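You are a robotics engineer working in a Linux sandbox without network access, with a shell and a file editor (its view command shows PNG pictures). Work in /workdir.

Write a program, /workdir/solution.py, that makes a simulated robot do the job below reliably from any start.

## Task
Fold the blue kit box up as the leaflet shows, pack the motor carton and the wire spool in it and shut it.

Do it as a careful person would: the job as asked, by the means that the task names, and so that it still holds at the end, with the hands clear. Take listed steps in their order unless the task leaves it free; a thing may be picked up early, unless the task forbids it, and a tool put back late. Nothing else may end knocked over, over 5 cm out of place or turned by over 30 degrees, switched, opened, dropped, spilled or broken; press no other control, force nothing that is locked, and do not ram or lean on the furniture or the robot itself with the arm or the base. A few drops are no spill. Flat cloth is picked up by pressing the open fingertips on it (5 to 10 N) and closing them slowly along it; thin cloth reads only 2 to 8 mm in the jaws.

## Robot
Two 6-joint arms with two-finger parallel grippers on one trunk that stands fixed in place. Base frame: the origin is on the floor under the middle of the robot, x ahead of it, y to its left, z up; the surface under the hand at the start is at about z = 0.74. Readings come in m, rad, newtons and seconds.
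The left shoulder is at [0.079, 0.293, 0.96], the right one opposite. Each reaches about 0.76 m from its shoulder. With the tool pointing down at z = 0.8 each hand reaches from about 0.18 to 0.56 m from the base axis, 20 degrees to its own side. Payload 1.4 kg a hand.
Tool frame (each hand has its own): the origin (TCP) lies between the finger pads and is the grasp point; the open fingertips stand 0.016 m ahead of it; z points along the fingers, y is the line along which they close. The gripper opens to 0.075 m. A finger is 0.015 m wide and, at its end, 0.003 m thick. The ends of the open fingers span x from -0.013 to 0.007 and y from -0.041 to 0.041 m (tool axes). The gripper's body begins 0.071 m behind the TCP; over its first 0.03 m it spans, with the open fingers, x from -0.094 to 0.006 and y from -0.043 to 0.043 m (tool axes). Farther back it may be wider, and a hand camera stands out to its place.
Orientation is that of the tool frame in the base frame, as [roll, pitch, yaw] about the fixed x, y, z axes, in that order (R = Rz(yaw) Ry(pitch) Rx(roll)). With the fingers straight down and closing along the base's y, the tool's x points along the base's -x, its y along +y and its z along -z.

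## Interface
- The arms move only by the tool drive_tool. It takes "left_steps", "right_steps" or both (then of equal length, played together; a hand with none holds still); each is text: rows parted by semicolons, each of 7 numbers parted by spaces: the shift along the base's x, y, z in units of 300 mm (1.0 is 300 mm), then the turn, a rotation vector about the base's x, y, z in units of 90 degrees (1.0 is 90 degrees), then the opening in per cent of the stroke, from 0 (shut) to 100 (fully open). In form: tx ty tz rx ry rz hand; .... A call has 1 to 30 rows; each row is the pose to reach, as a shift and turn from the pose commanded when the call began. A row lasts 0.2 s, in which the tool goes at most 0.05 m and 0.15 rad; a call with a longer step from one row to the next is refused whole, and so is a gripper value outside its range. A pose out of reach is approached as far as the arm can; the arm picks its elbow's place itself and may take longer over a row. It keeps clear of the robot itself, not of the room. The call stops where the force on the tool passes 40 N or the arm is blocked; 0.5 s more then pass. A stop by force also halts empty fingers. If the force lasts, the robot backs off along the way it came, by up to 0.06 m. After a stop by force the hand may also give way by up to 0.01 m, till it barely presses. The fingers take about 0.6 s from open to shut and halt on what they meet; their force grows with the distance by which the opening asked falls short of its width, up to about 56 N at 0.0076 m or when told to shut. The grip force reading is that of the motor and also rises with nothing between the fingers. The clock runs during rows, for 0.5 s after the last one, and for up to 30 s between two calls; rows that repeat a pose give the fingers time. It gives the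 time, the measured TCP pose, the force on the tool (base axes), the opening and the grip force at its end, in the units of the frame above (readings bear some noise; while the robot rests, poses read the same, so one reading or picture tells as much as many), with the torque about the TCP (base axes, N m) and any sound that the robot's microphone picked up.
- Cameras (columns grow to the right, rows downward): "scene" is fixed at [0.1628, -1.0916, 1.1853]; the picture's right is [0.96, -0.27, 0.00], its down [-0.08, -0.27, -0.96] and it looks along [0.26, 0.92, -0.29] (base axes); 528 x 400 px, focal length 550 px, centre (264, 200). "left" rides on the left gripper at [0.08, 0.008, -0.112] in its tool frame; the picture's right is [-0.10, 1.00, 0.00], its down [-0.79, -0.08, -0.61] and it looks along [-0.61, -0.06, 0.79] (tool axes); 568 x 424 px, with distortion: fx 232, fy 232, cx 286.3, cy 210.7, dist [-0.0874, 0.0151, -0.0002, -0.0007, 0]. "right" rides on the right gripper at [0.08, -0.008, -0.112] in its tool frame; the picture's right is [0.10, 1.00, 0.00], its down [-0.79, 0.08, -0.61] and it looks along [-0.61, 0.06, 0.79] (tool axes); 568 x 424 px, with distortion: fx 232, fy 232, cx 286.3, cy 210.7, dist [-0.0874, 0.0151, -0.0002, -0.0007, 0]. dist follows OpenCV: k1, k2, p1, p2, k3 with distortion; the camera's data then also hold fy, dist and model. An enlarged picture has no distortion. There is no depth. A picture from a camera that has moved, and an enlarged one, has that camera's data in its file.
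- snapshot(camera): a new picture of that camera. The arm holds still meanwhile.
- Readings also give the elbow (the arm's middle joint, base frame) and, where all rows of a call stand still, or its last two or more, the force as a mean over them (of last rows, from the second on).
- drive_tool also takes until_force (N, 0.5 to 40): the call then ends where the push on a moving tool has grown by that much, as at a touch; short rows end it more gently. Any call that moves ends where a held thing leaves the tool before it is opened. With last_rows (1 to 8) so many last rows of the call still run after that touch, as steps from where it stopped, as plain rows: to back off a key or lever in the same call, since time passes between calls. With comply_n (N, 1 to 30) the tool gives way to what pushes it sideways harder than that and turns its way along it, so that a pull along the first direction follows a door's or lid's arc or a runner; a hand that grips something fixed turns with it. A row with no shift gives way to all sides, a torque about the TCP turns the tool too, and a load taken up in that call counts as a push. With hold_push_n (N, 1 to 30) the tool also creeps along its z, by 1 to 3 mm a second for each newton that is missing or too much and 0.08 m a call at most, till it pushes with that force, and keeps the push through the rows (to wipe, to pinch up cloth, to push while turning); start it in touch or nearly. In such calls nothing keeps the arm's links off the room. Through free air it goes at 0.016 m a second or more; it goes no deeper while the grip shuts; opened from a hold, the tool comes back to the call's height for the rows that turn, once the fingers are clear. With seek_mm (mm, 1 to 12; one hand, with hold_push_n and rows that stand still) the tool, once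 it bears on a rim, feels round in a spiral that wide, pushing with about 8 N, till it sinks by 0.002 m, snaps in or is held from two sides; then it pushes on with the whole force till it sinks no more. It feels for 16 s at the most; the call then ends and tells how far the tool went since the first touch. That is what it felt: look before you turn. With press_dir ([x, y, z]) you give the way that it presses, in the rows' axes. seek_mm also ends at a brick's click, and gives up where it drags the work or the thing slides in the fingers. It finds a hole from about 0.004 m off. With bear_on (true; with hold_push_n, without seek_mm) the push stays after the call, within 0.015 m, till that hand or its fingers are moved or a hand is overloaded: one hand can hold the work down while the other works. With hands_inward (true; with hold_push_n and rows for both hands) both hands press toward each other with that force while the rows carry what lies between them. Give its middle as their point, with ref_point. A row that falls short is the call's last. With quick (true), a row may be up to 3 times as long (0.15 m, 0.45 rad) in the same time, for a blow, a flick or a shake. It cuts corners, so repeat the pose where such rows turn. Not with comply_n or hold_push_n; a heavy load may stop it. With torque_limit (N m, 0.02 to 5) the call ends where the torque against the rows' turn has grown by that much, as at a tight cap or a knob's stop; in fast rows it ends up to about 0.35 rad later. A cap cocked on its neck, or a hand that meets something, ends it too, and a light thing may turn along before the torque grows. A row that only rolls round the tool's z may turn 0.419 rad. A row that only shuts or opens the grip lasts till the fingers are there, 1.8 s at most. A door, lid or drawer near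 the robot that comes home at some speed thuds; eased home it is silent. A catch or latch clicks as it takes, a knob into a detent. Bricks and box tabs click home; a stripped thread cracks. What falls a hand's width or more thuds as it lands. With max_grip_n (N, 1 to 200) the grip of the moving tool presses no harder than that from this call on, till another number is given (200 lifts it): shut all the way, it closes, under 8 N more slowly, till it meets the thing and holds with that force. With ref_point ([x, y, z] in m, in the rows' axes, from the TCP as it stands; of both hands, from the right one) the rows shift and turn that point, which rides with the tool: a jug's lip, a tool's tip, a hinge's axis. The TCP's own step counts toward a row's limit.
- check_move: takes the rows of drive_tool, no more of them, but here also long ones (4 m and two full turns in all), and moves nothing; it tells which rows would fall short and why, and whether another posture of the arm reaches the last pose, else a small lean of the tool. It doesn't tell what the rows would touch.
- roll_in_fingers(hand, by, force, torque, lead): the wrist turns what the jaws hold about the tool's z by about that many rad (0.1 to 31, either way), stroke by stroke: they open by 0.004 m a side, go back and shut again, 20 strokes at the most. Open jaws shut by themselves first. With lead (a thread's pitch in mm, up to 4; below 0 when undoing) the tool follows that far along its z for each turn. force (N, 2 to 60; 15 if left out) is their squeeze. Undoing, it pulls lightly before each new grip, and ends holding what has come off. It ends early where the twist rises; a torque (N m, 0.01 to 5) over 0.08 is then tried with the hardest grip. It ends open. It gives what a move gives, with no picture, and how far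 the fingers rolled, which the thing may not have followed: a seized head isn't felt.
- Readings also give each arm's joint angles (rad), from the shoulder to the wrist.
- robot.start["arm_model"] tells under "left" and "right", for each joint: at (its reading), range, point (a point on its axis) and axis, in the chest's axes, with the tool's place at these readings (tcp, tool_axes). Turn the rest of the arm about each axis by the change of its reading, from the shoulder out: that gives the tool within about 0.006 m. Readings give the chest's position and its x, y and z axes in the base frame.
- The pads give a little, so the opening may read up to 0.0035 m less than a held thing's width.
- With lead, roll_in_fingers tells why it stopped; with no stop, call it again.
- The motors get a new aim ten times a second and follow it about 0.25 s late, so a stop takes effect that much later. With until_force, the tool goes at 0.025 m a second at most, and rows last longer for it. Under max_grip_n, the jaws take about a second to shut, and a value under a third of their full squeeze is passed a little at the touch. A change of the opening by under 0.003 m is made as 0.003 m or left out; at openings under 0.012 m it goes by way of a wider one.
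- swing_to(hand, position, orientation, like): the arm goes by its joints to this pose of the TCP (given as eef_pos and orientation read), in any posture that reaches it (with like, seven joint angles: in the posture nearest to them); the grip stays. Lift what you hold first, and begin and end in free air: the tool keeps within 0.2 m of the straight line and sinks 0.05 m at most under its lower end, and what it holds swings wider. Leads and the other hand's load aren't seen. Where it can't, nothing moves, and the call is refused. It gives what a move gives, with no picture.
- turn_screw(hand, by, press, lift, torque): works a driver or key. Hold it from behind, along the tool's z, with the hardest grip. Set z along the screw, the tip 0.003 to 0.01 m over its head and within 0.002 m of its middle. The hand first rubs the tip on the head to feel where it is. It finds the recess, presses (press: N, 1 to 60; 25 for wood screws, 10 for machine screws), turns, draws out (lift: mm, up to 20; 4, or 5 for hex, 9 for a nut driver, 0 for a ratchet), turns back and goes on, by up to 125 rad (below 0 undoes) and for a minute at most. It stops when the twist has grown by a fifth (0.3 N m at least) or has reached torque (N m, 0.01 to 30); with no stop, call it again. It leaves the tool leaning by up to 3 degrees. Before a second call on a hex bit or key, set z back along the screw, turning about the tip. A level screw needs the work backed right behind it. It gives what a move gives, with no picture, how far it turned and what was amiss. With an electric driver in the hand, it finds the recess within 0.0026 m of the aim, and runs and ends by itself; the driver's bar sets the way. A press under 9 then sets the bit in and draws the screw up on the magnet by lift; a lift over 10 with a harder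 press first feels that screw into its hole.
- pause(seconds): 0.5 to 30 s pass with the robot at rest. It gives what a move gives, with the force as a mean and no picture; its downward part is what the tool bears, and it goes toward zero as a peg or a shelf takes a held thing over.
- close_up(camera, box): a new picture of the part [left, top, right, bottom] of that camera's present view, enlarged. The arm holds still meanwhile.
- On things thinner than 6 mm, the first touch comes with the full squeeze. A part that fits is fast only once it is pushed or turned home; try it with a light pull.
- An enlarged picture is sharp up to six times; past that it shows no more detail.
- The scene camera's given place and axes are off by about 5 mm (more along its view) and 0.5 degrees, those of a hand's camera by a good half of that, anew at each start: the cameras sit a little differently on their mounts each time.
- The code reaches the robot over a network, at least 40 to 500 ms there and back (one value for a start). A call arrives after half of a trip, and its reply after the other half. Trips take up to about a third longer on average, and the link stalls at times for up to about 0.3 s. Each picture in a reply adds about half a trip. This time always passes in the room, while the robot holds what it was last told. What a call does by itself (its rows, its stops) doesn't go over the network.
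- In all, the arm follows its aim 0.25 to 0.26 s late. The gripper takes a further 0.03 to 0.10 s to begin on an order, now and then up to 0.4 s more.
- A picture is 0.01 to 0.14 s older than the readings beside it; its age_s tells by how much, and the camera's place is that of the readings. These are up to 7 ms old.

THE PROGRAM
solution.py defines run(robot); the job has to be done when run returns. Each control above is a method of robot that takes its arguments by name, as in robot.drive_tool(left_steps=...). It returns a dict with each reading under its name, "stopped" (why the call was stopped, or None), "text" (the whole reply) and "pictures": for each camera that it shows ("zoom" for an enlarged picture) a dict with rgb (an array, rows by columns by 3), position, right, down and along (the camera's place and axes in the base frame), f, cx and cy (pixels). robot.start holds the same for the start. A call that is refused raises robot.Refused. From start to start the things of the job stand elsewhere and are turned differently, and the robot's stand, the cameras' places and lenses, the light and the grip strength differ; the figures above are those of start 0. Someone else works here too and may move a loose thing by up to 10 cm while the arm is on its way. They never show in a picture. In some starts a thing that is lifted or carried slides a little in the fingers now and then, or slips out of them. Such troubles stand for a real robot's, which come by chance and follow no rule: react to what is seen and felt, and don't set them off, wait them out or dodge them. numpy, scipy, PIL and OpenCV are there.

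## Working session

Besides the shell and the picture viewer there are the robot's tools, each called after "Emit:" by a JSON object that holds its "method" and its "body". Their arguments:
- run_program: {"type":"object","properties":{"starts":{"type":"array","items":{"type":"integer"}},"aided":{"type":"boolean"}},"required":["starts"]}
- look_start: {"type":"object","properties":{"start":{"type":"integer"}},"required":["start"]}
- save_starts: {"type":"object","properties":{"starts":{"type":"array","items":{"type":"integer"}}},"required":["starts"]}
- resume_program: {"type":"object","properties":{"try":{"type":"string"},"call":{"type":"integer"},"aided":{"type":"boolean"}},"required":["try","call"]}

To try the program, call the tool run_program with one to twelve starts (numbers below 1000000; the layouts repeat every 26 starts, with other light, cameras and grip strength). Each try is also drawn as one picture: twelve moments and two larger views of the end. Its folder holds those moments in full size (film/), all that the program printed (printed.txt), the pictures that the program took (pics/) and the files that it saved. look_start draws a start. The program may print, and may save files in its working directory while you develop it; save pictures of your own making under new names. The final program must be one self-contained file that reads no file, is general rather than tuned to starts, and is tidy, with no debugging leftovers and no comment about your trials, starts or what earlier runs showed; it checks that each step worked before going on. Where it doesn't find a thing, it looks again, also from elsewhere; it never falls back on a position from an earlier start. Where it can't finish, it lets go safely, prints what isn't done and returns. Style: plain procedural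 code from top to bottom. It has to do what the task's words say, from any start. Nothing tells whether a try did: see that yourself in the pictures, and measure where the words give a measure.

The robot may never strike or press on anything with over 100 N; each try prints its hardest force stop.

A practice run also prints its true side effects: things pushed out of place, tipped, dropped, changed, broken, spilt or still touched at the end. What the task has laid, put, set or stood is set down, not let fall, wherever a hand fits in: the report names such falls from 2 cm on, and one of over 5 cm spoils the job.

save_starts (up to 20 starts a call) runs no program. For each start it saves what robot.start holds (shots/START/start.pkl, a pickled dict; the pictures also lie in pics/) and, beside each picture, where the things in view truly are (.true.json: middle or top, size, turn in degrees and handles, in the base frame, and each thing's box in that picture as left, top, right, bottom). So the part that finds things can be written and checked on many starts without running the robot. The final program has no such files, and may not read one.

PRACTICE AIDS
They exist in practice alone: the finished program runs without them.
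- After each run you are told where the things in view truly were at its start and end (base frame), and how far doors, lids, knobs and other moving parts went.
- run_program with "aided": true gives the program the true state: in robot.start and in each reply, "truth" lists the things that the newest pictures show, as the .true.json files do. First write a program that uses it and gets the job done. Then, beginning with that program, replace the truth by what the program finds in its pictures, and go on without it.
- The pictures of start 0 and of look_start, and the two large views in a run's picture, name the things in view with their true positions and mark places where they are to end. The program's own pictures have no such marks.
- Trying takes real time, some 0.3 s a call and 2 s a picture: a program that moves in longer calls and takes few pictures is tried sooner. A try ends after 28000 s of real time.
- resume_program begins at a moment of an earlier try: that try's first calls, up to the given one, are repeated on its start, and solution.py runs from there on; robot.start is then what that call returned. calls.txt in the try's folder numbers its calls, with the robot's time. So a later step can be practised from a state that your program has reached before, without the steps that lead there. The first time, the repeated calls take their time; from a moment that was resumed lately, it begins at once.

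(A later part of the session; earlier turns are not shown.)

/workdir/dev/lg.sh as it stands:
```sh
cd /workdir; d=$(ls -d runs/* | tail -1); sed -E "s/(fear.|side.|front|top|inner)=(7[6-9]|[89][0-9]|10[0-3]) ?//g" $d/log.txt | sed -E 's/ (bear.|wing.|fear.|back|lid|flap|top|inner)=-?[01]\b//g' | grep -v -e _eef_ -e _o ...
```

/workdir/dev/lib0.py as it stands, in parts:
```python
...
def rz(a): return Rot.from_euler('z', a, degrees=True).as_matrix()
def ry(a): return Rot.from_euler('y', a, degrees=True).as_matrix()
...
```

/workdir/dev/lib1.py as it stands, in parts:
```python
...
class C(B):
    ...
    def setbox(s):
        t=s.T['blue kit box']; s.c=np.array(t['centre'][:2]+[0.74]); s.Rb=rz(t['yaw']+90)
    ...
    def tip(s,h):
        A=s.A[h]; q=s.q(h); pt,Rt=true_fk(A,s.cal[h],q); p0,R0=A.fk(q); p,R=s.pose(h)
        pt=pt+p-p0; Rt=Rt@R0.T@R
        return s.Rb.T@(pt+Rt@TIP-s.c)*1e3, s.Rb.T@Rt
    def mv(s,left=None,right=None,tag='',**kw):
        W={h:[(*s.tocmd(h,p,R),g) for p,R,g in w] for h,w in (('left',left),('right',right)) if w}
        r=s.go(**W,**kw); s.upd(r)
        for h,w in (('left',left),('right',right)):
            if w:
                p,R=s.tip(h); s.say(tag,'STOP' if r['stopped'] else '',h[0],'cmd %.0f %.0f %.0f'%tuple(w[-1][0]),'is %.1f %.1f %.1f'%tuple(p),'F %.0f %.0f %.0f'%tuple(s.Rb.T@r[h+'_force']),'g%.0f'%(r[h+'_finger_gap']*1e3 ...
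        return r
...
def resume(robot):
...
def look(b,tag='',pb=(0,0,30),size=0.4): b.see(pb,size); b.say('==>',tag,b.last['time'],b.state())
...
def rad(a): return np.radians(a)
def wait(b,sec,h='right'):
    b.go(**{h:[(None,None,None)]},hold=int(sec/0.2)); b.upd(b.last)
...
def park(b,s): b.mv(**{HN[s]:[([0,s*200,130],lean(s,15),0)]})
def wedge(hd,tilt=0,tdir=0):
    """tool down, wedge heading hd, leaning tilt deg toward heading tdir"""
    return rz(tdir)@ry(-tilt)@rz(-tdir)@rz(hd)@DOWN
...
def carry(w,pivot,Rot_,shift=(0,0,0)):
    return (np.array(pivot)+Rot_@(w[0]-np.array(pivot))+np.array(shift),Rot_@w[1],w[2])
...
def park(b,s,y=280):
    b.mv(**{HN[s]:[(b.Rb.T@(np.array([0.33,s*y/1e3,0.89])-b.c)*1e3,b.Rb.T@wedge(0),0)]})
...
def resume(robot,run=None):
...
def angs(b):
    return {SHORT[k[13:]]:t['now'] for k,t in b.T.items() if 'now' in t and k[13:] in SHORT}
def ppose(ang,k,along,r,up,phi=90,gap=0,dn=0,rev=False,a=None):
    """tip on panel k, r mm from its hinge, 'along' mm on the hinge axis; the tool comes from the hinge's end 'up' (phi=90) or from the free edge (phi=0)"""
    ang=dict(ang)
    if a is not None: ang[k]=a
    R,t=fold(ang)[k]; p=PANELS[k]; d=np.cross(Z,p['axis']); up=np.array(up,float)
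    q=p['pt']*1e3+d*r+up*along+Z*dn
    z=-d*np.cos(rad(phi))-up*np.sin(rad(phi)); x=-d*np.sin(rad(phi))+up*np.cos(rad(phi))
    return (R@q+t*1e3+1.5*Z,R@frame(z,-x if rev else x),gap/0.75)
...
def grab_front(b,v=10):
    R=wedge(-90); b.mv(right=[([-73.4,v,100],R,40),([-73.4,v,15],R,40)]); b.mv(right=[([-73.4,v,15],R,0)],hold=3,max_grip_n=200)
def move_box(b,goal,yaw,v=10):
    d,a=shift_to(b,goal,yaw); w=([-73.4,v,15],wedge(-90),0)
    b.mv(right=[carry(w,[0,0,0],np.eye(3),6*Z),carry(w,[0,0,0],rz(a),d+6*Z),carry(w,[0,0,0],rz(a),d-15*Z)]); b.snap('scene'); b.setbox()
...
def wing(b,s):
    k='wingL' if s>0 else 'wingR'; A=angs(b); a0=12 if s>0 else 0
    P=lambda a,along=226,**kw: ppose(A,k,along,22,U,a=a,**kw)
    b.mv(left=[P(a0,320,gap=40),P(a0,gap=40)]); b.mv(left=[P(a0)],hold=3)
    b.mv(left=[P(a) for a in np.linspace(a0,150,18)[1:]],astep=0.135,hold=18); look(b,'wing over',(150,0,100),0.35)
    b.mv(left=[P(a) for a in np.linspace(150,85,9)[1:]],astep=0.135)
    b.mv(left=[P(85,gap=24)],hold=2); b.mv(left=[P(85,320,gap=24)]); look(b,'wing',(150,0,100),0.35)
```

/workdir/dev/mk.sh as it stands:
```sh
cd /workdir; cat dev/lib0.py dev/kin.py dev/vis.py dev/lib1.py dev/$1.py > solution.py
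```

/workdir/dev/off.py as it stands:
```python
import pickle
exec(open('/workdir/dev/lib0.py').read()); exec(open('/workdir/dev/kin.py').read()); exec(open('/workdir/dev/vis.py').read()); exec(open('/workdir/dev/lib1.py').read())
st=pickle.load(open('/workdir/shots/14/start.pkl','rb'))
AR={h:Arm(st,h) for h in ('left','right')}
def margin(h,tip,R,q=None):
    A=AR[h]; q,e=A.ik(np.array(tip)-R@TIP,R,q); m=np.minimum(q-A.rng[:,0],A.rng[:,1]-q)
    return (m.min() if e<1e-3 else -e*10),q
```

```bash
cd /workdir; ls runs/048_start14 runs/048_start14/pics | head -60; ls start0/pics; cat runs/049_start14/log.txt | cut -c1-260 | head -30
```

```text
runs/048_start14:
calls.txt
cmds.pkl
film
film.png
log.txt
pics
printed.txt
solution.py

runs/048_start14/pics:
228_scene.json
228_scene.png
229_scene.json
229_scene.png
242_zoom.json
242_zoom.png
246_zoom.json
246_zoom.png
252_zoom.json
252_zoom.png
256_zoom.json
256_zoom.png
000_left.json
000_left.png
000_right.json
000_right.png
000_scene.json
000_scene.png
  l cmd 284 47 150 is 284.9 44.5 143.5 F -0 -1 -0 g0 box(0,0,y89,t0) top=78 inner=101 front=90 fearL=90 fearR=90 bearR=84 sideL=89 sideR=88 bearL=82 wingR=1 
  r cmd -58 9 92 is -60.4 10.2 85.6 F -0 -1 -1 g0 box(-2,2,y89,t0) top=78 inner=101 front=90 fearL=90 fearR=90 bearR=84 sideL=89 sideR=88 bearL=82 wingR=1 
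  r cmd -5 10 12 is -5.3 8.3 11.0 F 0 0 1 g0 box(0,0,y89,t0) top=78 inner=101 front=90 fearL=90 fearR=90 bearR=84 sideL=89 sideR=88 bearL=82 wingR=1 
  r cmd -5 10 -8 is -5.0 8.4 2.7 F -3 2 8 g0 box(1,-1,y89,t0) top=78 inner=101 front=90 fearL=90 fearR=90 bearR=84 sideL=89 sideR=88 bearL=82 wingR=1 
  r cmd -5 12 -18 is -2.5 7.3 2.0 F -5 3 11 g0 box(3,-2,y89,t0) top=78 inner=101 front=90 fearL=90 fearR=90 bearR=84 sideL=89 sideR=88 bearL=82 wingR=1 
  r cmd -8 16 -30 is -0.1 6.8 1.1 F -5 0 16 g0 box(6,-2,y89,t0) top=78 inner=101 front=90 fearL=90 fearR=90 bearR=84 sideL=89 sideR=88 bearL=82 wingR=1 
  l cmd 307 10 40 is 311.7 7.6 36.8 F -0 0 1 g45 box(0,0,y89,t0) top=78 inner=101 front=90 fearL=90 fearR=90 bearR=84 sideL=89 sideR=88 bearL=82 wingR=1 
  l cmd 301 10 20 is 307.0 6.6 21.9 F 2 1 3 g45 box(0,0,y89,t0) top=78 inner=101 front=90 fearL=90 fearR=90 bearR=84 sideL=89 sideR=88 bearL=82 wingR=1 
  l cmd 301 10 26 is 305.6 7.2 23.0 F -0 0 0 g45 box(0,0,y89,t0) top=78 inner=101 front=90 fearL=90 fearR=90 bearR=84 sideL=89 sideR=88 bearL=82 wingR=1 
  l cmd 266 10 26 is 282.8 -5.0 22.0 F 6 1 2 g45 box(0,0,y89,t0) top=78 inner=101 front=90 fearL=90 fearR=90 bearR=84 sideL=89 sideR=88 bearL=82 wingR=1 
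  l cmd 252 24 26 is 281.0 -3.4 21.8 F 10 -0 3 g45 box(0,0,y89,t0) top=78 inner=101 front=90 fearL=90 fearR=90 bearR=84 sideL=89 sideR=88 bearL=82 wingR=1 
  l cmd 252 24 26 is 281.1 -3.4 21.7 F 10 0 3 g45 box(0,0,y89,t0) top=78 inner=101 front=90 fearL=90 fearR=90 bearR=84 sideL=89 sideR=88 bearL=82 wingR=1 
  l cmd 275 10 9 is 277.0 10.7 5.2 F -1 1 2 g0 box(0,0,y89,t0) top=78 inner=101 front=90 fearL=90 fearR=90 bearR=84 sideL=88 sideR=88 bearL=82 wingR=1 
  l cmd 269 10 57 is 272.9 11.7 49.2 F 1 -2 -2 g0 box(0,0,y89,t0) top=78 inner=101 front=90 fearL=90 fearR=90 bearR=84 sideL=88 sideR=88 bearL=82 wingR=1 
  l cmd 240 10 117 is 241.9 9.8 111.5 F 1 -2 -2 g0 box(0,0,y89,t0) top=78 inner=101 front=90 fearL=90 fearR=90 bearR=84 sideL=88 sideR=88 bearL=82 wingR=1 
  l cmd 192 10 166 is 191.7 10.9 159.5 F 0 3 -2 g0 box(0,0,y89,t0) top=78 inner=101 front=90 fearL=90 fearR=90 bearR=84 sideL=88 sideR=88 bearL=82 wingR=1 
  l cmd 128 10 195 is 128.2 10.8 187.7 F 1 4 -2 g0 box(1,0,y89,t0) top=78 inner=101 front=90 fearL=90 fearR=90 bearR=84 sideL=88 sideR=88 bearL=82 wingR=1 
  l cmd 56 10 201 is 57.6 8.0 195.8 F 4 3 -2 g0 box(1,0,y89,t0) top=78 inner=101 front=90 fearL=90 fearR=90 bearR=84 sideL=88 sideR=88 bearL=82 wingR=1 
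==> back up 437.8 box(1,0,y89,t0) top=78 inner=101 front=90 fearL=90 fearR=90 bearR=84 sideL=88 sideR=88 bearL=82 wingR=1
  l cmd 190 10 166 is 189.0 11.0 163.7 F -1 -0 1 g0 box(1,0,y89,t0) top=78 inner=101 front=90 fearL=90 fearR=90 bearR=84 sideL=88 sideR=88 bearL=82 wingR=1 
  l cmd 190 10 166 is 188.9 11.2 162.8 F 0 -0 0 g24 box(1,0,y89,t0) top=78 inner=101 front=90 fearL=90 fearR=90 bearR=84 sideL=88 sideR=88 bearL=82 wingR=1 
  l cmd 218 10 215 is 220.1 9.6 206.9 F -0 0 -2 g24 box(1,0,y89,t0) top=78 inner=101 front=90 fearL=90 fearR=90 bearR=84 sideL=88 sideR=88 bearL=82 wingR=1 
==> back 443.1 box(1,0,y89,t0) top=78 inner=101 front=90 fearL=90 fearR=90 bearR=84 sideL=88 sideR=88 bearL=82 wingR=1
REACH left [319.9916 104.5192   6.499 ] 0.024 [-0.87  1.42  1.69  1.54  0.85  1.8 ]
  l cmd 226 105 6 is 275.9 56.7 94.5 F -1 0 0 g33 box(0,0,y89,t0) top=78 inner=101 front=90 fearL=90 fearR=90 bearR=84 sideL=88 sideR=88 bearL=82 wingR=1 ['left hand out of reach, approached as far as the arm can: row 14 (row 14: joint 6 at its end (1 is at th
  l cmd 226 105 6 is 274.9 57.3 92.9 F -2 -1 1 g36 box(0,0,y89,t0) top=78 inner=101 front=90 fearL=90 fearR=90 bearR=84 sideL=88 sideR=88 bearL=82 wingR=1 ['left hand out of reach, approached as far as the arm can: row 1 (row 1: joint 6 at its end (1 is at the
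REACH left [225.9816 102.3823  12.169 ] 0.006 [-0.56  1.32  2.    1.41  0.54  2.06]
REACH left [225.977  100.7184  14.8016] 0.037 [-0.55  1.28  2.01  1.42  0.53  2.06]
REACH left [225.9729  98.6994  17.1728] 0.068 [-0.54  1.25  2.02  1.44  0.52  2.06]
REACH left [225.9693  96.3659  19.2353] 0.099 [-0.52  1.21  2.03  1.46  0.51  2.06]
```

View /workdir/runs/048_start14/film.png

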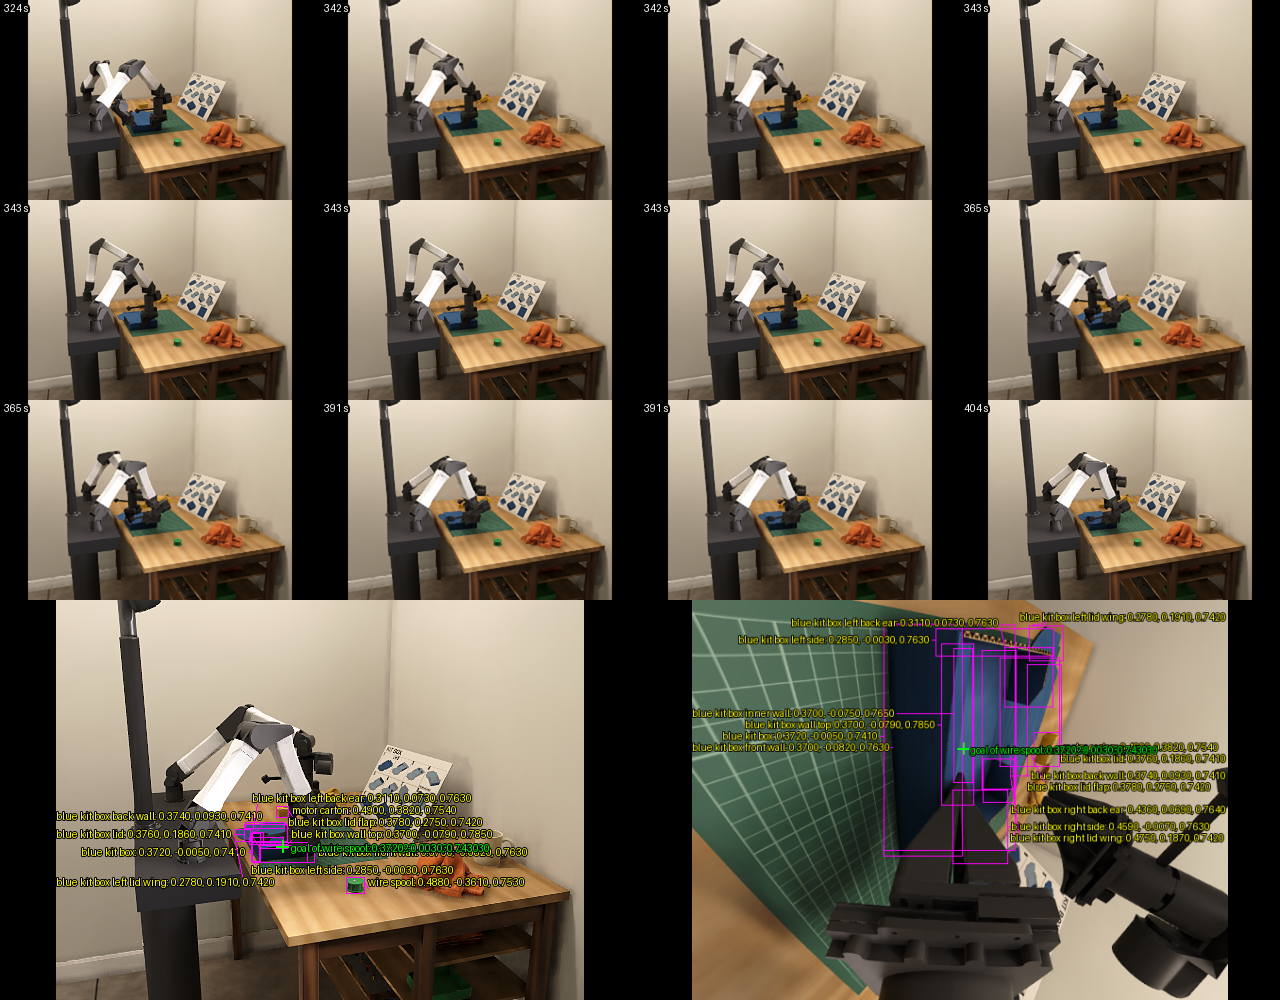

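View /workdir/runs/048_start14/pics/256_zoom.png

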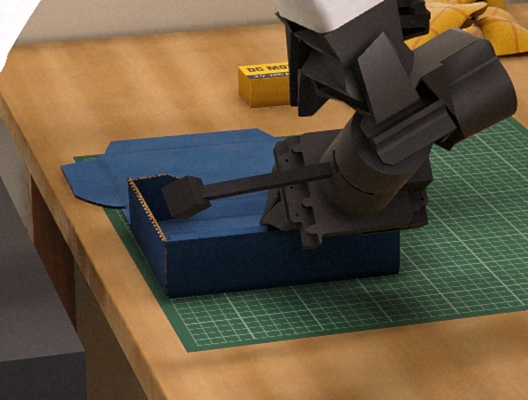

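```bash
cd /workdir; cat >> dev/lib1.py <<'EOF'
FW=([-73.4,10,15],wedge(-90),0)
def arc(a,r=200,lead=20,v=10,tmax=92):
    t=min(a+lead,tmax); p=np.array([76.5+r*np.cos(rad(a)),v,1.5+r*np.sin(rad(a))])+7*np.array([np.sin(rad(a)),0,-np.cos(rad(a))])
    return (p,ry(90-t)@wedge(-90),0)
def back_wall(b):
    b.mv(right=[carry(FW,[-78,0,0],ry(-16),-3*Z)]); look(b,'pitched',(120,0,60),0.5)
    p,R,g=arc(18); b.mv(left=[(p+[60,0,40],R,0),(p+[45,0,0],R,0),(p,R,0)])
    b.mv(right=[carry(FW,[-78,0,0],np.eye(3),-14*Z)])
    b.mv(left=[arc(a) for a in (25,35,45,55,65,75,85,94)],hold=15); look(b,'back up',(100,0,80),0.5)
    b.mv(left=[arc(a) for a in (85,75,65,55,45)]+[arc(45,260)]); look(b,'back',(100,0,80),0.5)
EOF
cat > dev/e40.py <<'EOF'
def run(robot):
    b=resume(robot,48); park(b,1)
    p,R=b.tip('right'); b.mv(right=[(p+60*Z,R,0)]); b.setbox()
    grab_front(b); back_wall(b); b.setbox(); wing(b,1); b.setbox(); wing(b,-1)
EOF
sh dev/mk.sh e40
```

```text
(no output)
```

Emit:
{"method": "resume_program", "body": {"try": "048_start14", "call": 209, "aided": true}}

```text
start 14: the program crashed; ended at 440 s after 18 calls; force stops 0; side effects: kit box front is still touched; kit box inner is still touched; picture: runs/050_start14/film.png
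truly, at the start (base frame, m): blue kit box middle [0.386, -0.01, 0.741], turned -99.0 degrees; motor carton middle [0.458, 0.267, 0.754], turned 42.0 degrees; blue kit box inside top [0.388, -0.01, 0.743], turned -99.0 degrees; wire spool middle [0.478, -0.206, 0.753], turned -111.0 degrees; blue kit box left front ear middle [0.304, 0.112, 0.741], turned to -0.0 degrees (shut 90.0, open 0.0); blue kit box left side middle [0.403, 0.097, 0.741], turned to 0.0 degrees (shut 90.0, open 0.0); blue kit box left back ear middle [0.499, 0.081, 0.741], turned to 0.0 degrees (shut 90.0, open 0.0); blue kit box front wall middle [0.289, 0.005, 0.741], turned to -0.0 degrees (shut 90.0, open 0.0); blue kit box wall top middle [0.264, 0.009, 0.741], turned to -0.0 degrees (shut 90.0, open 0.0); blue kit box inner wall middle [0.24, 0.013, 0.741], turned to -0.0 degrees (shut 90.0, open 0.0); blue kit box back wall middle [0.483, -0.026, 0.741], turned to -0.0 degrees (shut 90.0, open 0.0); blue kit box left lid wing middle [0.593, 0.056, 0.741], turned to 0.0 degrees (shut 90.0, open 0.0); blue kit box right front ear middle [0.27, -0.101, 0.741], turned to -0.0 degrees (shut 90.0, open 0.0); blue kit box right side middle [0.369, -0.117, 0.741], turned to 0.0 degrees (shut 90.0, open 0.0); blue kit box lid middle [0.575, -0.04, 0.741], turned to 0.0 degrees (shut 90.0, open 0.0); blue kit box right back ear middle [0.465, -0.132, 0.741], turned to 0.0 degrees (shut 90.0, open 0.0)
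truly, at the end (base frame, m): blue kit box middle [0.372, -0.01, 0.741], turned -1.0 degrees; motor carton middle [0.49, 0.382, 0.754], turned 0.0 degrees; blue kit box inside top [0.372, -0.009, 0.743], turned -1.0 degrees; wire spool middle [0.488, -0.361, 0.753], turned -110.0 degrees; blue kit box inner wall middle [0.371, -0.08, 0.765], turned to 103.3 degrees (shut 90.0, open 0.0); blue kit box front wall middle [0.371, -0.087, 0.763], turned to 90.2 degrees (shut 90.0, open 0.0); blue kit box wall top middle [0.371, -0.083, 0.785], turned to 77.2 degrees (shut 90.0, open 0.0); blue kit box left front ear middle [0.311, -0.083, 0.764], turned to 89.7 degrees (shut 90.0, open 0.0); blue kit box lid flap middle [0.376, 0.217, 0.868], turned to 1.5 degrees (shut 90.0, open 0.0); blue kit box left side middle [0.285, -0.009, 0.763], turned to 88.6 degrees (shut 90.0, open 0.0); blue kit box right side middle [0.459, -0.012, 0.763], turned to 88.5 degrees (shut 90.0, open 0.0); blue kit box left lid wing middle [0.276, 0.16, 0.805], turned to 0.6 degrees (shut 90.0, open 0.0); blue kit box left back ear middle [0.31, 0.067, 0.763], turned to 82.1 degrees (shut 90.0, open 0.0); blue kit box lid middle [0.375, 0.157, 0.803], turned to 34.9 degrees (shut 90.0, open 0.0); blue kit box right back ear middle [0.436, 0.064, 0.763], turned to 84.2 degrees (shut 90.0, open 0.0); blue kit box back wall middle [0.374, 0.088, 0.746], turned to 12.2 degrees (shut 90.0, open 0.0)
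truly, parts that move: blue kit box left front ear turns from 90 (shut) to 0 (open) degrees: -0 at the start, -0 to 89.7 on the way, 89.7 at the end; blue kit box left side turns from 90 (shut) to 0 (open) degrees: 0 at the start, 0 to 88.6 on the way, 88.6 at the end; blue kit box left back ear turns from 90 (shut) to 0 (open) degrees: 0 at the start, 0 to 82.1 on the way, 82.1 at the end; blue kit box front wall turns from 90 (shut) to 0 (open) degrees: -0 at the start, -0 to 90.4 on the way, 90.2 at the end; blue kit box wall top turns from 90 (shut) to 0 (open) degrees: -0 at the start, -0 to 78 on the way, 77.2 at the end; blue kit box inner wall turns from 90 (shut) to 0 (open) degrees: -0 at the start, -0 to 103.3 on the way, 103.3 at the end; blue kit box back wall turns from 90 (shut) to 0 (open) degrees: -0 at the start, -1.2 to 31.1 on the way, 12.2 at the end; blue kit box left lid wing turns from 90 (shut) to 0 (open) degrees: 0 at the start, 0 to 0.6 on the way, 0.6 at the end
Traceback (most recent call last):
  File "solution.py", line 563, in run
    grab_front(b); back_wall(b); b.setbox(); wing(b,1); b.setbox(); wing(b,-1)
                                             ~~~~^^^^^
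  File "solution.py", line 547, in wing
    b.mv(left=[P(a) for a in np.linspace(a0,150,18)[1:]],astep=0.135,hold=18); look(b,'wing over',(150,0,100),0.35)
    ~~~~^^^^^^^^^^^^^^^^^^^^^^^^^^^^^^^^^^^^^^^^^^^^^^^^^^^^^^^^^^^^^^^^^^^^^
  File "solution.py", line 287, in mv
    r=s.go(**W,**kw); s.upd(r)
  File "solution.py", line 33, in go
    r=s.r.drive_tool(**a,**kw); s.last=r; s.log.append({k:v for k,v in r.items() if k!='pictures'})
Refused: row 1 steps farther than a row can; nothing moved
```

```bash
cd /workdir; sh dev/lg.sh
```

```text
  l cmd 284 47 150 is 284.7 44.0 143.8 F -1 -1 -0 g0 box(0,0,y89,t0) bearR=84 bearL=82 
  r cmd -58 9 102 is -59.8 10.3 95.5 F -1 3 2 g0 box(-2,1,y89,t0) bearR=84 bearL=82 
  r cmd -73 10 15 is -75.3 10.2 11.6 F 0 1 1 g30 box(0,0,y89,t0) bearR=84 bearL=82 
  r cmd -73 10 15 is -76.1 10.6 11.4 F -1 -0 1 g8 box(-3,1,y89,t0) bearR=84 bearL=82 
  r cmd -78 10 13 is -79.8 9.7 11.8 F -2 3 3 g8 box(-7,1,y89,t14) bearR=84 bearL=82 
==> pitched 415.0 box(-7,1,y89,t14) bearR=84 bearL=82
  l cmd 269 10 57 is 274.0 9.1 50.3 F 2 -1 -0 g0 box(-7,-0,y89,t14) bearR=84 bearL=82 
  r cmd -73 10 1 is -75.4 8.7 10.3 F -3 5 8 g8 box(-3,-1,y89,t0) bearR=84 back=10 bearL=82 lid=9 
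  l cmd 70 10 202 is 75.9 8.4 197.6 F 1 2 -1 g0 box(-3,-1,y89,t0) bearR=84 back=31 bearL=82 lid=70 flap=2 
==> back up 427.6 box(-3,-1,y89,t0) bearR=84 back=31 bearL=82 lid=70 flap=2
  l cmd 265 10 180 is 265.3 12.5 175.0 F -0 1 -2 g0 box(-3,-1,y89,t0) bearR=84 back=12 bearL=82 lid=35 flap=2 
==> back 431.2 box(-3,-1,y89,t0) bearR=84 back=12 bearL=82 lid=35 flap=2
REACH left [251.8111 104.5192 160.3149] 0.164 [-0.39 -0.18  2.46  1.22  0.86  2.06]
REACH left [187.8233 104.5192  91.4558] 0.165 [ 0.06 -0.16  2.69  0.62  0.82 -2.06]
REACH left [187.8233 104.5192  91.4558] 0.165 [ 0.06 -0.16  2.69  0.62  0.82 -2.06]
REACH left [185.6309 103.6577  93.4931] 0.131 [ 0.08 -0.15  2.67  0.61  0.82 -2.06]
REACH left [183.5497 102.3823  95.4272] 0.098 [ 0.1  -0.13  2.64  0.61  0.81 -2.06]
REACH left [181.6212 100.7184  97.2192] 0.064 [ 0.11 -0.12  2.61  0.6   0.81 -2.06]
REACH left [179.8841  98.6994  98.8334] 0.03 [ 0.13 -0.11  2.59  0.6   0.8  -2.06]
REACH left [178.3733  96.3659 100.2373] 0.0 [ 0.14 -0.09  2.56  0.59  0.8  -2.04]
226 439.6 s drive_tool
```

```bash
cd /workdir; cat > /tmp/o1.py <<'EOF'
exec(open('/workdir/dev/off.py').read())
def W(c,hd,w): return np.r_[c,0.74]+rz(hd)@w[0]/1e3, rz(hd)@w[1]
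for c,hd in (((0.372,0),90),((0.40,-0.08),90),((0.40,-0.08),100),((0.44,-0.04),110)):
  for back,lid in ((12,35),(50,5),(50,25)):
    for s in (1,-1):
      for phi in (90,70):
        k='wingL' if s>0 else 'wingR'
        ms=[margin('left',*W(c,hd,ppose(dict(back=back,lid=lid),k,226,22,U,a=a,phi=phi)))[0] for a in (0,15,30,45,60,90,110,130,150)]
        print(c,hd,back,lid,k,phi,np.round(ms,2))
EOF
python /tmp/o1.py
```

```text
(0.372, 0) 90 12 35 wingL 90 [-1.8  -1.61 -0.96 -0.32  0.15  0.61  0.7   0.77  0.79]
(0.372, 0) 90 12 35 wingL 70 [-1.35 -0.6   0.04  0.26  0.41  0.72  0.73  0.6   0.5 ]
(0.372, 0) 90 12 35 wingR 90 [ 0.53  0.54  0.56  0.59  0.62  0.6   0.25 -0.26 -1.05]
(0.372, 0) 90 12 35 wingR 70 [-0.74 -0.59 -0.6   0.05  0.25  0.63  0.47  0.17 -0.34]
(0.372, 0) 90 50 5 wingL 90 [-1.64 -0.99 -0.35  0.13  0.41  0.73  0.81  0.83  0.83]
(0.372, 0) 90 50 5 wingL 70 [-0.86 -0.13  0.25  0.46  0.62  0.71  0.59  0.48  0.41]
(0.372, 0) 90 50 5 wingR 90 [ 0.47  0.47  0.48  0.51  0.54  0.62  0.4   0.03 -0.71]
(0.372, 0) 90 50 5 wingR 70 [-0.78 -0.75 -0.61 -0.72  0.09  0.48  0.58  0.27 -0.15]
(0.372, 0) 90 50 25 wingL 90 [-0.84 -0.22  0.19  0.46  0.71  0.69  0.68  0.67  0.66]
(0.372, 0) 90 50 25 wingL 70 [-0.34  0.17  0.46  0.71  0.65  0.45  0.34  0.27  0.25]
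(0.372, 0) 90 50 25 wingR 90 [ 0.3   0.28  0.28  0.31  0.34  0.43  0.49  0.25 -0.25]
(0.372, 0) 90 50 25 wingR 70 [-0.86 -0.87 -0.81 -0.81 -0.88  0.16  0.43  0.42  0.05]
(0.4, -0.08) 90 12 35 wingL 90 [-1.27 -0.64 -0.03  0.27  0.54  0.73  0.82  0.83  0.82]
(0.4, -0.08) 90 12 35 wingL 70 [-0.48  0.07  0.3   0.46  0.63  0.93  0.77  0.64  0.55]
(0.4, -0.08) 90 12 35 wingR 90 [ 0.6   0.6   0.62  0.65  0.7   0.8   0.5   0.14 -0.48]
(0.4, -0.08) 90 12 35 wingR 70 [-0.57 -0.5  -0.4  -0.39  0.06  0.58  0.65  0.36  0.05]
(0.4, -0.08) 90 50 5 wingL 90 [-0.93 -0.31  0.14  0.41  0.67  0.93  0.96  0.94  0.94]
(0.4, -0.08) 90 50 5 wingL 70 [-0.31  0.15  0.42  0.65  0.87  0.7   0.56  0.46  0.4 ]
(0.4, -0.08) 90 50 5 wingR 90 [ 0.45  0.44  0.45  0.48  0.52  0.63  0.6   0.24 -0.26]
(0.4, -0.08) 90 50 5 wingR 70 [-0.54 -0.59 -0.53 -0.68 -0.49  0.33  0.63  0.43  0.1 ]
(0.4, -0.08) 90 50 25 wingL 90 [-0.51  0.04  0.32  0.58  0.71  0.65  0.63  0.61  0.61]
(0.4, -0.08) 90 50 25 wingL 70 [-0.12  0.25  0.52  0.7   0.55  0.3   0.17  0.09  0.08]
(0.4, -0.08) 90 50 25 wingR 90 [-0.1  -0.14 -0.14 -0.12 -0.09  0.2   0.33  0.39  0.02]
(0.4, -0.08) 90 50 25 wingR 70 [-0.67 -0.78 -0.76 -0.79 -0.71 -0.42  0.12  0.5   0.17]
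(0.4, -0.08) 100 12 35 wingL 90 [-0.31  0.15  0.28  0.35  0.42  0.55  0.61  0.65  0.67]
(0.4, -0.08) 100 12 35 wingL 70 [-0.07  0.14  0.29  0.45  0.59  0.85  0.92  0.85  0.81]
(0.4, -0.08) 100 12 35 wingR 90 [0.82 0.83 0.84 0.84 0.85 0.87 0.73 0.39 0.02]
(0.4, -0.08) 100 12 35 wingR 70 [0.17 0.15 0.21 0.31 0.44 0.76 0.85 0.58 0.27]
(0.4, -0.08) 100 50 5 wingL 90 [-0.11  0.24  0.51  0.62  0.69  0.81  0.86  0.89  0.88]
(0.4, -0.08) 100 50 5 wingL 70 [0.22 0.42 0.59 0.75 0.9  0.76 0.66 0.61 0.61]
(0.4, -0.08) 100 50 5 wingR 90 [0.77 0.75 0.75 0.76 0.78 0.85 0.81 0.47 0.11]
(0.4, -0.08) 100 50 5 wingR 70 [-0.13 -0.2  -0.23 -0.19  0.14  0.49  0.73  0.64  0.32]
(0.4, -0.08) 100 50 25 wingL 90 [0.06 0.34 0.6  0.77 0.74 0.7  0.68 0.68 0.69]
(0.4, -0.08) 100 50 25 wingL 70 [0.26 0.54 0.75 0.61 0.48 0.26 0.18 0.16 0.21]
(0.4, -0.08) 100 50 25 wingR 90 [0.33 0.29 0.26 0.26 0.29 0.39 0.47 0.54 0.23]
(0.4, -0.08) 100 50 25 wingR 70 [-0.59 -0.71 -0.74 -0.71 -0.68 -0.38  0.17  0.49  0.38]
(0.44, -0.04) 110 12 35 wingL 90 [0.02 0.18 0.25 0.32 0.38 0.5  0.55 0.58 0.59]
(0.44, -0.04) 110 12 35 wingL 70 [0.02 0.17 0.32 0.46 0.6  0.82 0.93 0.92 0.9 ]
(0.44, -0.04) 110 12 35 wingR 90 [0.83 0.84 0.85 0.87 0.88 0.9  0.82 0.48 0.12]
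(0.44, -0.04) 110 12 35 wingR 70 [0.35 0.33 0.36 0.43 0.54 0.82 0.93 0.66 0.36]
(0.44, -0.04) 110 50 5 wingL 90 [0.09 0.37 0.53 0.61 0.67 0.78 0.82 0.84 0.82]
(0.44, -0.04) 110 50 5 wingL 70 [0.3  0.46 0.62 0.78 0.92 0.77 0.7  0.66 0.68]
(0.44, -0.04) 110 50 5 wingR 90 [0.87 0.85 0.84 0.84 0.86 0.92 0.89 0.56 0.2 ]
(0.44, -0.04) 110 50 5 wingR 70 [0.19 0.11 0.09 0.15 0.25 0.53 0.76 0.71 0.4 ]
(0.44, -0.04) 110 50 25 wingL 90 [0.17 0.44 0.7  0.78 0.75 0.71 0.7  0.7  0.71]
(0.44, -0.04) 110 50 25 wingL 70 [0.37 0.65 0.71 0.57 0.45 0.25 0.19 0.18 0.25]
(0.44, -0.04) 110 50 25 wingR 90 [0.42 0.38 0.35 0.35 0.36 0.44 0.51 0.58 0.31]
(0.44, -0.04) 110 50 25 wingR 70 [-0.54 -0.64 -0.65 -0.71 -0.68 -0.29  0.18  0.48  0.46]
```

```bash
cd /workdir; cat >> dev/lib1.py <<'EOF'
def back_ear(b,s,a0=None,amax=162):
    k='bearL' if s>0 else 'bearR'; A=angs(b); rev=s<0; a0=a0 or (0 if rev else 18)
    P=lambda a,along=20,**kw: ppose(A,k,86.5+along,41 if rev else 36,s*V,rev=rev,a=a,**kw)
    b.mv(left=[P(a0,90,gap=40),P(a0,gap=40)]); b.mv(left=[P(a0)],hold=3)
    b.mv(left=[P(a) for a in np.linspace(a0,amax,18)[1:]],astep=0.135,hold=18); look(b,'ear over')
    b.mv(left=[P(a) for a in np.linspace(amax,92,9)[1:]],astep=0.135)
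    b.mv(left=[P(92,gap=24)],hold=2); b.mv(left=[P(92,90,gap=24)]); look(b,'ear')
EOF
cat > dev/e41.py <<'EOF'
def run(robot):
    b=resume(robot,48)
    back_ear(b,-1,84); back_ear(b,1,82); park(b,1)
    p,R=b.tip('right'); b.mv(right=[(p+60*Z,R,0)]); b.setbox()
    grab_front(b); move_box(b,(0.43,-0.05),108); back_wall(b); b.setbox()
EOF
sh dev/mk.sh e41
```

```text
(no output)
```

Emit:
{"method": "resume_program", "body": {"try": "048_start14", "call": 209, "aided": true}}

```text
start 14: the program ran to its end; ended at 471 s after 34 calls; force stops 0; side effects: kit box front is still touched; kit box inner is still touched; picture: runs/051_start14/film.png
truly, at the start (base frame, m): blue kit box middle [0.386, -0.01, 0.741], turned -99.0 degrees; motor carton middle [0.458, 0.267, 0.754], turned 42.0 degrees; blue kit box inside top [0.388, -0.01, 0.743], turned -99.0 degrees; wire spool middle [0.478, -0.206, 0.753], turned -111.0 degrees; blue kit box left front ear middle [0.304, 0.112, 0.741], turned to -0.0 degrees (shut 90.0, open 0.0); blue kit box left side middle [0.403, 0.097, 0.741], turned to 0.0 degrees (shut 90.0, open 0.0); blue kit box left back ear middle [0.499, 0.081, 0.741], turned to 0.0 degrees (shut 90.0, open 0.0); blue kit box front wall middle [0.289, 0.005, 0.741], turned to -0.0 degrees (shut 90.0, open 0.0); blue kit box wall top middle [0.264, 0.009, 0.741], turned to -0.0 degrees (shut 90.0, open 0.0); blue kit box inner wall middle [0.24, 0.013, 0.741], turned to -0.0 degrees (shut 90.0, open 0.0); blue kit box back wall middle [0.483, -0.026, 0.741], turned to -0.0 degrees (shut 90.0, open 0.0); blue kit box left lid wing middle [0.593, 0.056, 0.741], turned to 0.0 degrees (shut 90.0, open 0.0); blue kit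 box right front ear middle [0.27, -0.101, 0.741], turned to -0.0 degrees (shut 90.0, open 0.0); blue kit box right side middle [0.369, -0.117, 0.741], turned to 0.0 degrees (shut 90.0, open 0.0); blue kit box lid middle [0.575, -0.04, 0.741], turned to 0.0 degrees (shut 90.0, open 0.0); blue kit box right back ear middle [0.465, -0.132, 0.741], turned to 0.0 degrees (shut 90.0, open 0.0)
truly, at the end (base frame, m): blue kit box middle [0.428, -0.054, 0.741], turned 18.0 degrees; motor carton middle [0.49, 0.382, 0.754], turned 0.0 degrees; blue kit box inside top [0.428, -0.052, 0.743], turned 18.0 degrees; wire spool middle [0.488, -0.361, 0.753], turned -110.0 degrees; blue kit box inner wall middle [0.45, -0.121, 0.765], turned to 103.6 degrees (shut 90.0, open 0.0); blue kit box front wall middle [0.452, -0.127, 0.763], turned to 90.2 degrees (shut 90.0, open 0.0); blue kit box wall top middle [0.451, -0.123, 0.785], turned to 76.8 degrees (shut 90.0, open 0.0); blue kit box left front ear middle [0.394, -0.142, 0.763], turned to 89.7 degrees (shut 90.0, open 0.0); blue kit box lid flap middle [0.35, 0.188, 0.84], turned to 1.4 degrees (shut 90.0, open 0.0); blue kit box left side middle [0.346, -0.081, 0.763], turned to 89.4 degrees (shut 90.0, open 0.0); blue kit box right side middle [0.511, -0.027, 0.763], turned to 88.5 degrees (shut 90.0, open 0.0); blue kit box left back ear middle [0.347, -0.005, 0.763], turned to 93.5 degrees (shut 90.0, open 0.0); blue kit box lid middle [0.373, 0.115, 0.796], turned to 1.8 degrees (shut 90.0, open 0.0); blue kit box right back ear middle [0.465, 0.036, 0.764], turned to 88.6 degrees (shut 90.0, open 0.0); blue kit box back wall middle [0.399, 0.037, 0.751], turned to 27.4 degrees (shut 90.0, open 0.0); blue kit box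 left lid wing middle [0.279, 0.086, 0.798], turned to 0.6 degrees (shut 90.0, open 0.0)
truly, parts that move: blue kit box left front ear turns from 90 (shut) to 0 (open) degrees: -0 at the start, -0 to 89.7 on the way, 89.7 at the end; blue kit box left side turns from 90 (shut) to 0 (open) degrees: 0 at the start, 0 to 89.4 on the way, 89.4 at the end; blue kit box left back ear turns from 90 (shut) to 0 (open) degrees: 0 at the start, 0 to 161.3 on the way, 93.5 at the end; blue kit box front wall turns from 90 (shut) to 0 (open) degrees: -0 at the start, -0 to 90.4 on the way, 90.2 at the end; blue kit box wall top turns from 90 (shut) to 0 (open) degrees: -0 at the start, -0 to 78.1 on the way, 76.8 at the end; blue kit box inner wall turns from 90 (shut) to 0 (open) degrees: -0 at the start, -0 to 103.6 on the way, 103.6 at the end; blue kit box back wall turns from 90 (shut) to 0 (open) degrees: -0 at the start, -1.1 to 70.7 on the way, 27.4 at the end; blue kit box left lid wing turns from 90 (shut) to 0 (open) degrees: 0 at the start, 0 to 0.6 on the way, 0.6 at the end
```

```bash
cd /workdir; d=$(ls -d runs/* | tail -1); cat > dev/lg.sh <<'EOF'
cd /workdir; d=$(ls -d runs/* | tail -1); sed -E "s/(fear.|side.|front|top|inner)=(7[6-9]|[89][0-9]|10[0-5]) ?//g" $d/log.txt | sed -E 's/ (bear.|wing.|fear.|back|lid|flap|top|inner)=-?[01]\b//g' | grep -v -e _eef_ -e _orient -e 'joint' -e elbow -e chest | cut -c1-190; tail -1 $d/calls.txt
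EOF
sh dev/lg.sh
```

```text
  l cmd 78 -46 23 is 79.7 -46.4 22.8 F 2 4 1 g40 box(0,0,y89,t0) bearR=84 bearL=82 
  l cmd 78 -46 23 is 78.6 -44.7 21.9 F 0 1 1 g2 box(0,0,y90,t0) bearR=84 bearL=82 
  l cmd 35 -74 22 is 38.3 -63.7 21.3 F 3 3 2 g2 box(-5,-0,y93,t0) bearR=149 bearL=82 
==> ear over 416.6 box(-5,-0,y93,t0) bearR=149 bearL=82
  l cmd 72 -46 23 is 71.8 -48.6 22.0 F -2 -4 0 g2 box(-3,-4,y90,t0) bearR=91 bearL=82 
  l cmd 72 -46 23 is 72.0 -48.1 21.6 F -1 -1 0 g24 box(-3,-4,y90,t0) bearR=89 bearL=82 
  l cmd 72 -48 93 is 74.3 -47.3 86.0 F 2 5 -1 g24 box(-3,-4,y90,t0) bearR=89 bearL=82 
==> ear 424.0 box(-3,-4,y90,t0) bearR=89 bearL=82
  l cmd 79 51 22 is 78.1 49.6 20.6 F -0 1 0 g40 box(-3,-4,y90,t0) bearR=89 bearL=82 
  l cmd 79 51 22 is 76.2 47.9 20.7 F -1 -0 0 g2 box(-3,-4,y89,t0) bearR=89 bearL=82 
  l cmd 39 76 22 is 36.0 72.4 20.2 F -2 -3 2 g2 box(-3,-4,y90,t0) bearR=89 bearL=161 
==> ear over 436.9 box(-3,-4,y90,t0) bearR=89 bearL=161
  l cmd 72 51 22 is 69.6 48.5 20.6 F -1 -2 -0 g2 box(-2,-3,y90,t0) bearR=89 bearL=94 
  l cmd 72 51 22 is 70.8 48.8 20.1 F -0 -1 -1 g24 box(-2,-3,y90,t0) bearR=89 bearL=94 
  l cmd 72 53 92 is 73.4 55.0 86.3 F 2 2 -1 g24 box(-2,-3,y90,t0) bearR=89 bearL=94 
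==> ear 444.1 box(-2,-3,y90,t0) bearR=89 bearL=94
  l cmd 284 47 150 is 285.4 45.0 144.6 F 0 3 -1 g0 box(-2,-3,y90,t0) bearR=89 bearL=94 
  r cmd -58 5 100 is -60.0 4.0 94.5 F 0 1 -2 g0 box(-4,-1,y90,t0) bearR=89 bearL=94 
  r cmd -73 10 15 is -76.1 9.1 13.4 F -1 2 1 g30 box(0,0,y90,t0) bearR=89 bearL=94 
  r cmd -73 10 15 is -76.9 9.1 13.2 F 0 1 1 g8 box(-4,-0,y90,t0) bearR=89 bearL=94 
  r cmd -114 -70 -0 is -112.9 -69.3 11.7 F -1 2 7 g8 box(-40,-54,y108,t0) bearR=89 bearL=94 
  r cmd -78 10 13 is -80.9 8.1 14.0 F 0 1 0 g8 box(-7,0,y108,t14) bearR=89 bearL=94 
==> pitched 456.7 box(-7,0,y108,t14) bearR=89 bearL=94
  l cmd 269 10 57 is 268.0 7.2 50.4 F 0 -0 -0 g0 box(-7,0,y108,t14) bearR=89 bearL=94 
  r cmd -73 10 1 is -76.8 8.7 11.7 F -2 1 8 g8 box(-5,1,y108,t0) bearR=89 back=10 bearL=94 lid=9 
REACH left [100.9045  10.     200.1288] 0.014 [0.57 0.78 0.84 1.54 1.56 0.9 ]
REACH left [ 69.5317  10.     201.5011] 0.069 [0.61 1.05 0.3  1.54 1.57 0.94]
==> back up 466.6 box(-5,1,y108,t0) bearR=89 back=71 bearL=94 lid=13 flap=2
REACH left [100.9045  10.     200.1288] 0.014 [0.57 0.78 0.84 1.54 1.56 0.9 ]
  l cmd 265 10 180 is 259.4 12.5 169.7 F 0 1 -2 g0 box(-5,1,y108,t0) bearR=89 back=27 bearL=94 lid=2 
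==> back 470.1 box(-5,1,y108,t0) bearR=89 back=27 bearL=94 lid=2
243 470.4 s close_up
```

```bash
cd /workdir; ls -d runs/* | tail -2; cat >> dev/lib1.py <<'EOF'
def arc(a,r=200,lead=20,v=10,tmax=60):
    t=min(a+lead,tmax); p=np.array([76.5+r*np.cos(rad(a)),v,1.5+r*np.sin(rad(a))])+7*np.array([np.sin(rad(a)),0,-np.cos(rad(a))])
    return (p,ry(90-t)@wedge(-90),0)
def wing(b,s,amax=150,r=24):
    k='wingL' if s>0 else 'wingR'; A=angs(b); a0=15 if s>0 else 0
    P=lambda a,along=228,**kw: ppose(A,k,along,r,U,a=a,**kw)
    b.mv(left=[P(a0,320,gap=40),P(a0,gap=40)]); b.mv(left=[P(a0)],hold=3)
    b.mv(left=[P(a) for a in np.linspace(a0,amax,18)[1:]],astep=0.135,hold=18); look(b,'wing over',(150,0,100),0.35)
    b.mv(left=[P(a) for a in np.linspace(amax,85,9)[1:]],astep=0.135)
    b.mv(left=[P(85,gap=24)],hold=2); b.mv(left=[P(85,320,gap=24)]); look(b,'wing',(150,0,100),0.35)
EOF
cat > dev/e42.py <<'EOF'
def run(robot):
    b=resume(robot,51)
    p,R,g=arc(20); b.mv(left=[(p+[60,0,120],R,0),(p+[70,0,10],R,0),(p+[45,0,0],R,0),(p,R,0)])
    for a,r in ((45,200),(70,195),(85,170),(92,140),(98,120),(106,110)):
        b.mv(left=[arc(a,r)]); look(b,'',(100,0,80),0.5)
    wait(b,3,'left')
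    b.mv(left=[arc(a,r) for a,r in ((90,150),(70,200),(60,260))]); look(b,'back',(100,0,80),0.5)
    b.setbox(); wing(b,1); b.setbox(); wing(b,-1)
EOF
sh dev/mk.sh e42
```

```text
runs/050_start14
runs/051_start14
```

Emit:
{"method": "resume_program", "body": {"try": "051_start14", "call": 243, "aided": true}}

```text
start 14: the program ran to its end; ended at 545 s after 35 calls; force stops 0; side effects: kit box front is still touched; kit box inner is still touched; picture: runs/052_start14/film.png
truly, at the start (base frame, m): blue kit box middle [0.386, -0.01, 0.741], turned -99.0 degrees; motor carton middle [0.458, 0.267, 0.754], turned 42.0 degrees; blue kit box inside top [0.388, -0.01, 0.743], turned -99.0 degrees; wire spool middle [0.478, -0.206, 0.753], turned -111.0 degrees; blue kit box left front ear middle [0.304, 0.112, 0.741], turned to -0.0 degrees (shut 90.0, open 0.0); blue kit box left side middle [0.403, 0.097, 0.741], turned to 0.0 degrees (shut 90.0, open 0.0); blue kit box left back ear middle [0.499, 0.081, 0.741], turned to 0.0 degrees (shut 90.0, open 0.0); blue kit box front wall middle [0.289, 0.005, 0.741], turned to -0.0 degrees (shut 90.0, open 0.0); blue kit box wall top middle [0.264, 0.009, 0.741], turned to -0.0 degrees (shut 90.0, open 0.0); blue kit box inner wall middle [0.24, 0.013, 0.741], turned to -0.0 degrees (shut 90.0, open 0.0); blue kit box back wall middle [0.483, -0.026, 0.741], turned to -0.0 degrees (shut 90.0, open 0.0); blue kit box left lid wing middle [0.593, 0.056, 0.741], turned to 0.0 degrees (shut 90.0, open 0.0); blue kit box right front ear middle [0.27, -0.101, 0.741], turned to -0.0 degrees (shut 90.0, open 0.0); blue kit box right side middle [0.369, -0.117, 0.741], turned to 0.0 degrees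 (shut 90.0, open 0.0); blue kit box lid middle [0.575, -0.04, 0.741], turned to 0.0 degrees (shut 90.0, open 0.0); blue kit box right back ear middle [0.465, -0.132, 0.741], turned to 0.0 degrees (shut 90.0, open 0.0)
truly, at the end (base frame, m): blue kit box middle [0.429, -0.054, 0.741], turned 18.0 degrees; motor carton middle [0.49, 0.382, 0.754], turned 0.0 degrees; blue kit box inside top [0.428, -0.052, 0.743], turned 18.0 degrees; wire spool middle [0.488, -0.361, 0.753], turned -110.0 degrees; blue kit box inner wall middle [0.45, -0.121, 0.765], turned to 103.8 degrees (shut 90.0, open 0.0); blue kit box front wall middle [0.452, -0.127, 0.763], turned to 90.4 degrees (shut 90.0, open 0.0); blue kit box wall top middle [0.451, -0.123, 0.785], turned to 76.7 degrees (shut 90.0, open 0.0); blue kit box left front ear middle [0.395, -0.142, 0.763], turned to 89.8 degrees (shut 90.0, open 0.0); blue kit box lid flap middle [0.362, 0.153, 0.888], turned to -7.3 degrees (shut 90.0, open 0.0); blue kit box left side middle [0.346, -0.081, 0.763], turned to 89.2 degrees (shut 90.0, open 0.0); blue kit box right side middle [0.512, -0.027, 0.763], turned to 88.5 degrees (shut 90.0, open 0.0); blue kit box right lid wing middle [0.464, 0.111, 0.836], turned to 82.8 degrees (shut 90.0, open 0.0); blue kit box left back ear middle [0.347, -0.005, 0.763], turned to 93.5 degrees (shut 90.0, open 0.0); blue kit box lid middle [0.381, 0.095, 0.823], turned to 6.1 degrees (shut 90.0, open 0.0); blue kit box right back ear middle [0.466, 0.035, 0.764], turned to 88.7 degrees (shut 90.0, open 0.0); blue kit box back wall middle [0.4, 0.034, 0.756], turned to 41.9 degrees (shut 90.0, open 0.0)
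truly, parts that move: blue kit box left front ear turns from 90 (shut) to 0 (open) degrees: -0 at the start, -0 to 89.8 on the way, 89.8 at the end; blue kit box left side turns from 90 (shut) to 0 (open) degrees: 0 at the start, 0 to 89.4 on the way, 89.2 at the end; blue kit box left back ear turns from 90 (shut) to 0 (open) degrees: 0 at the start, 0 to 161.3 on the way, 93.5 at the end; blue kit box front wall turns from 90 (shut) to 0 (open) degrees: -0 at the start, -0 to 90.4 on the way, 90.4 at the end; blue kit box wall top turns from 90 (shut) to 0 (open) degrees: -0 at the start, -0 to 78.1 on the way, 76.7 at the end; blue kit box inner wall turns from 90 (shut) to 0 (open) degrees: -0 at the start, -0 to 103.8 on the way, 103.8 at the end; blue kit box back wall turns from 90 (shut) to 0 (open) degrees: -0 at the start, -1.1 to 90.7 on the way, 41.9 at the end; blue kit box left lid wing turns from 90 (shut) to 0 (open) degrees: 0 at the start, 0 to 143.1 on the way, 82.8 at the end
```

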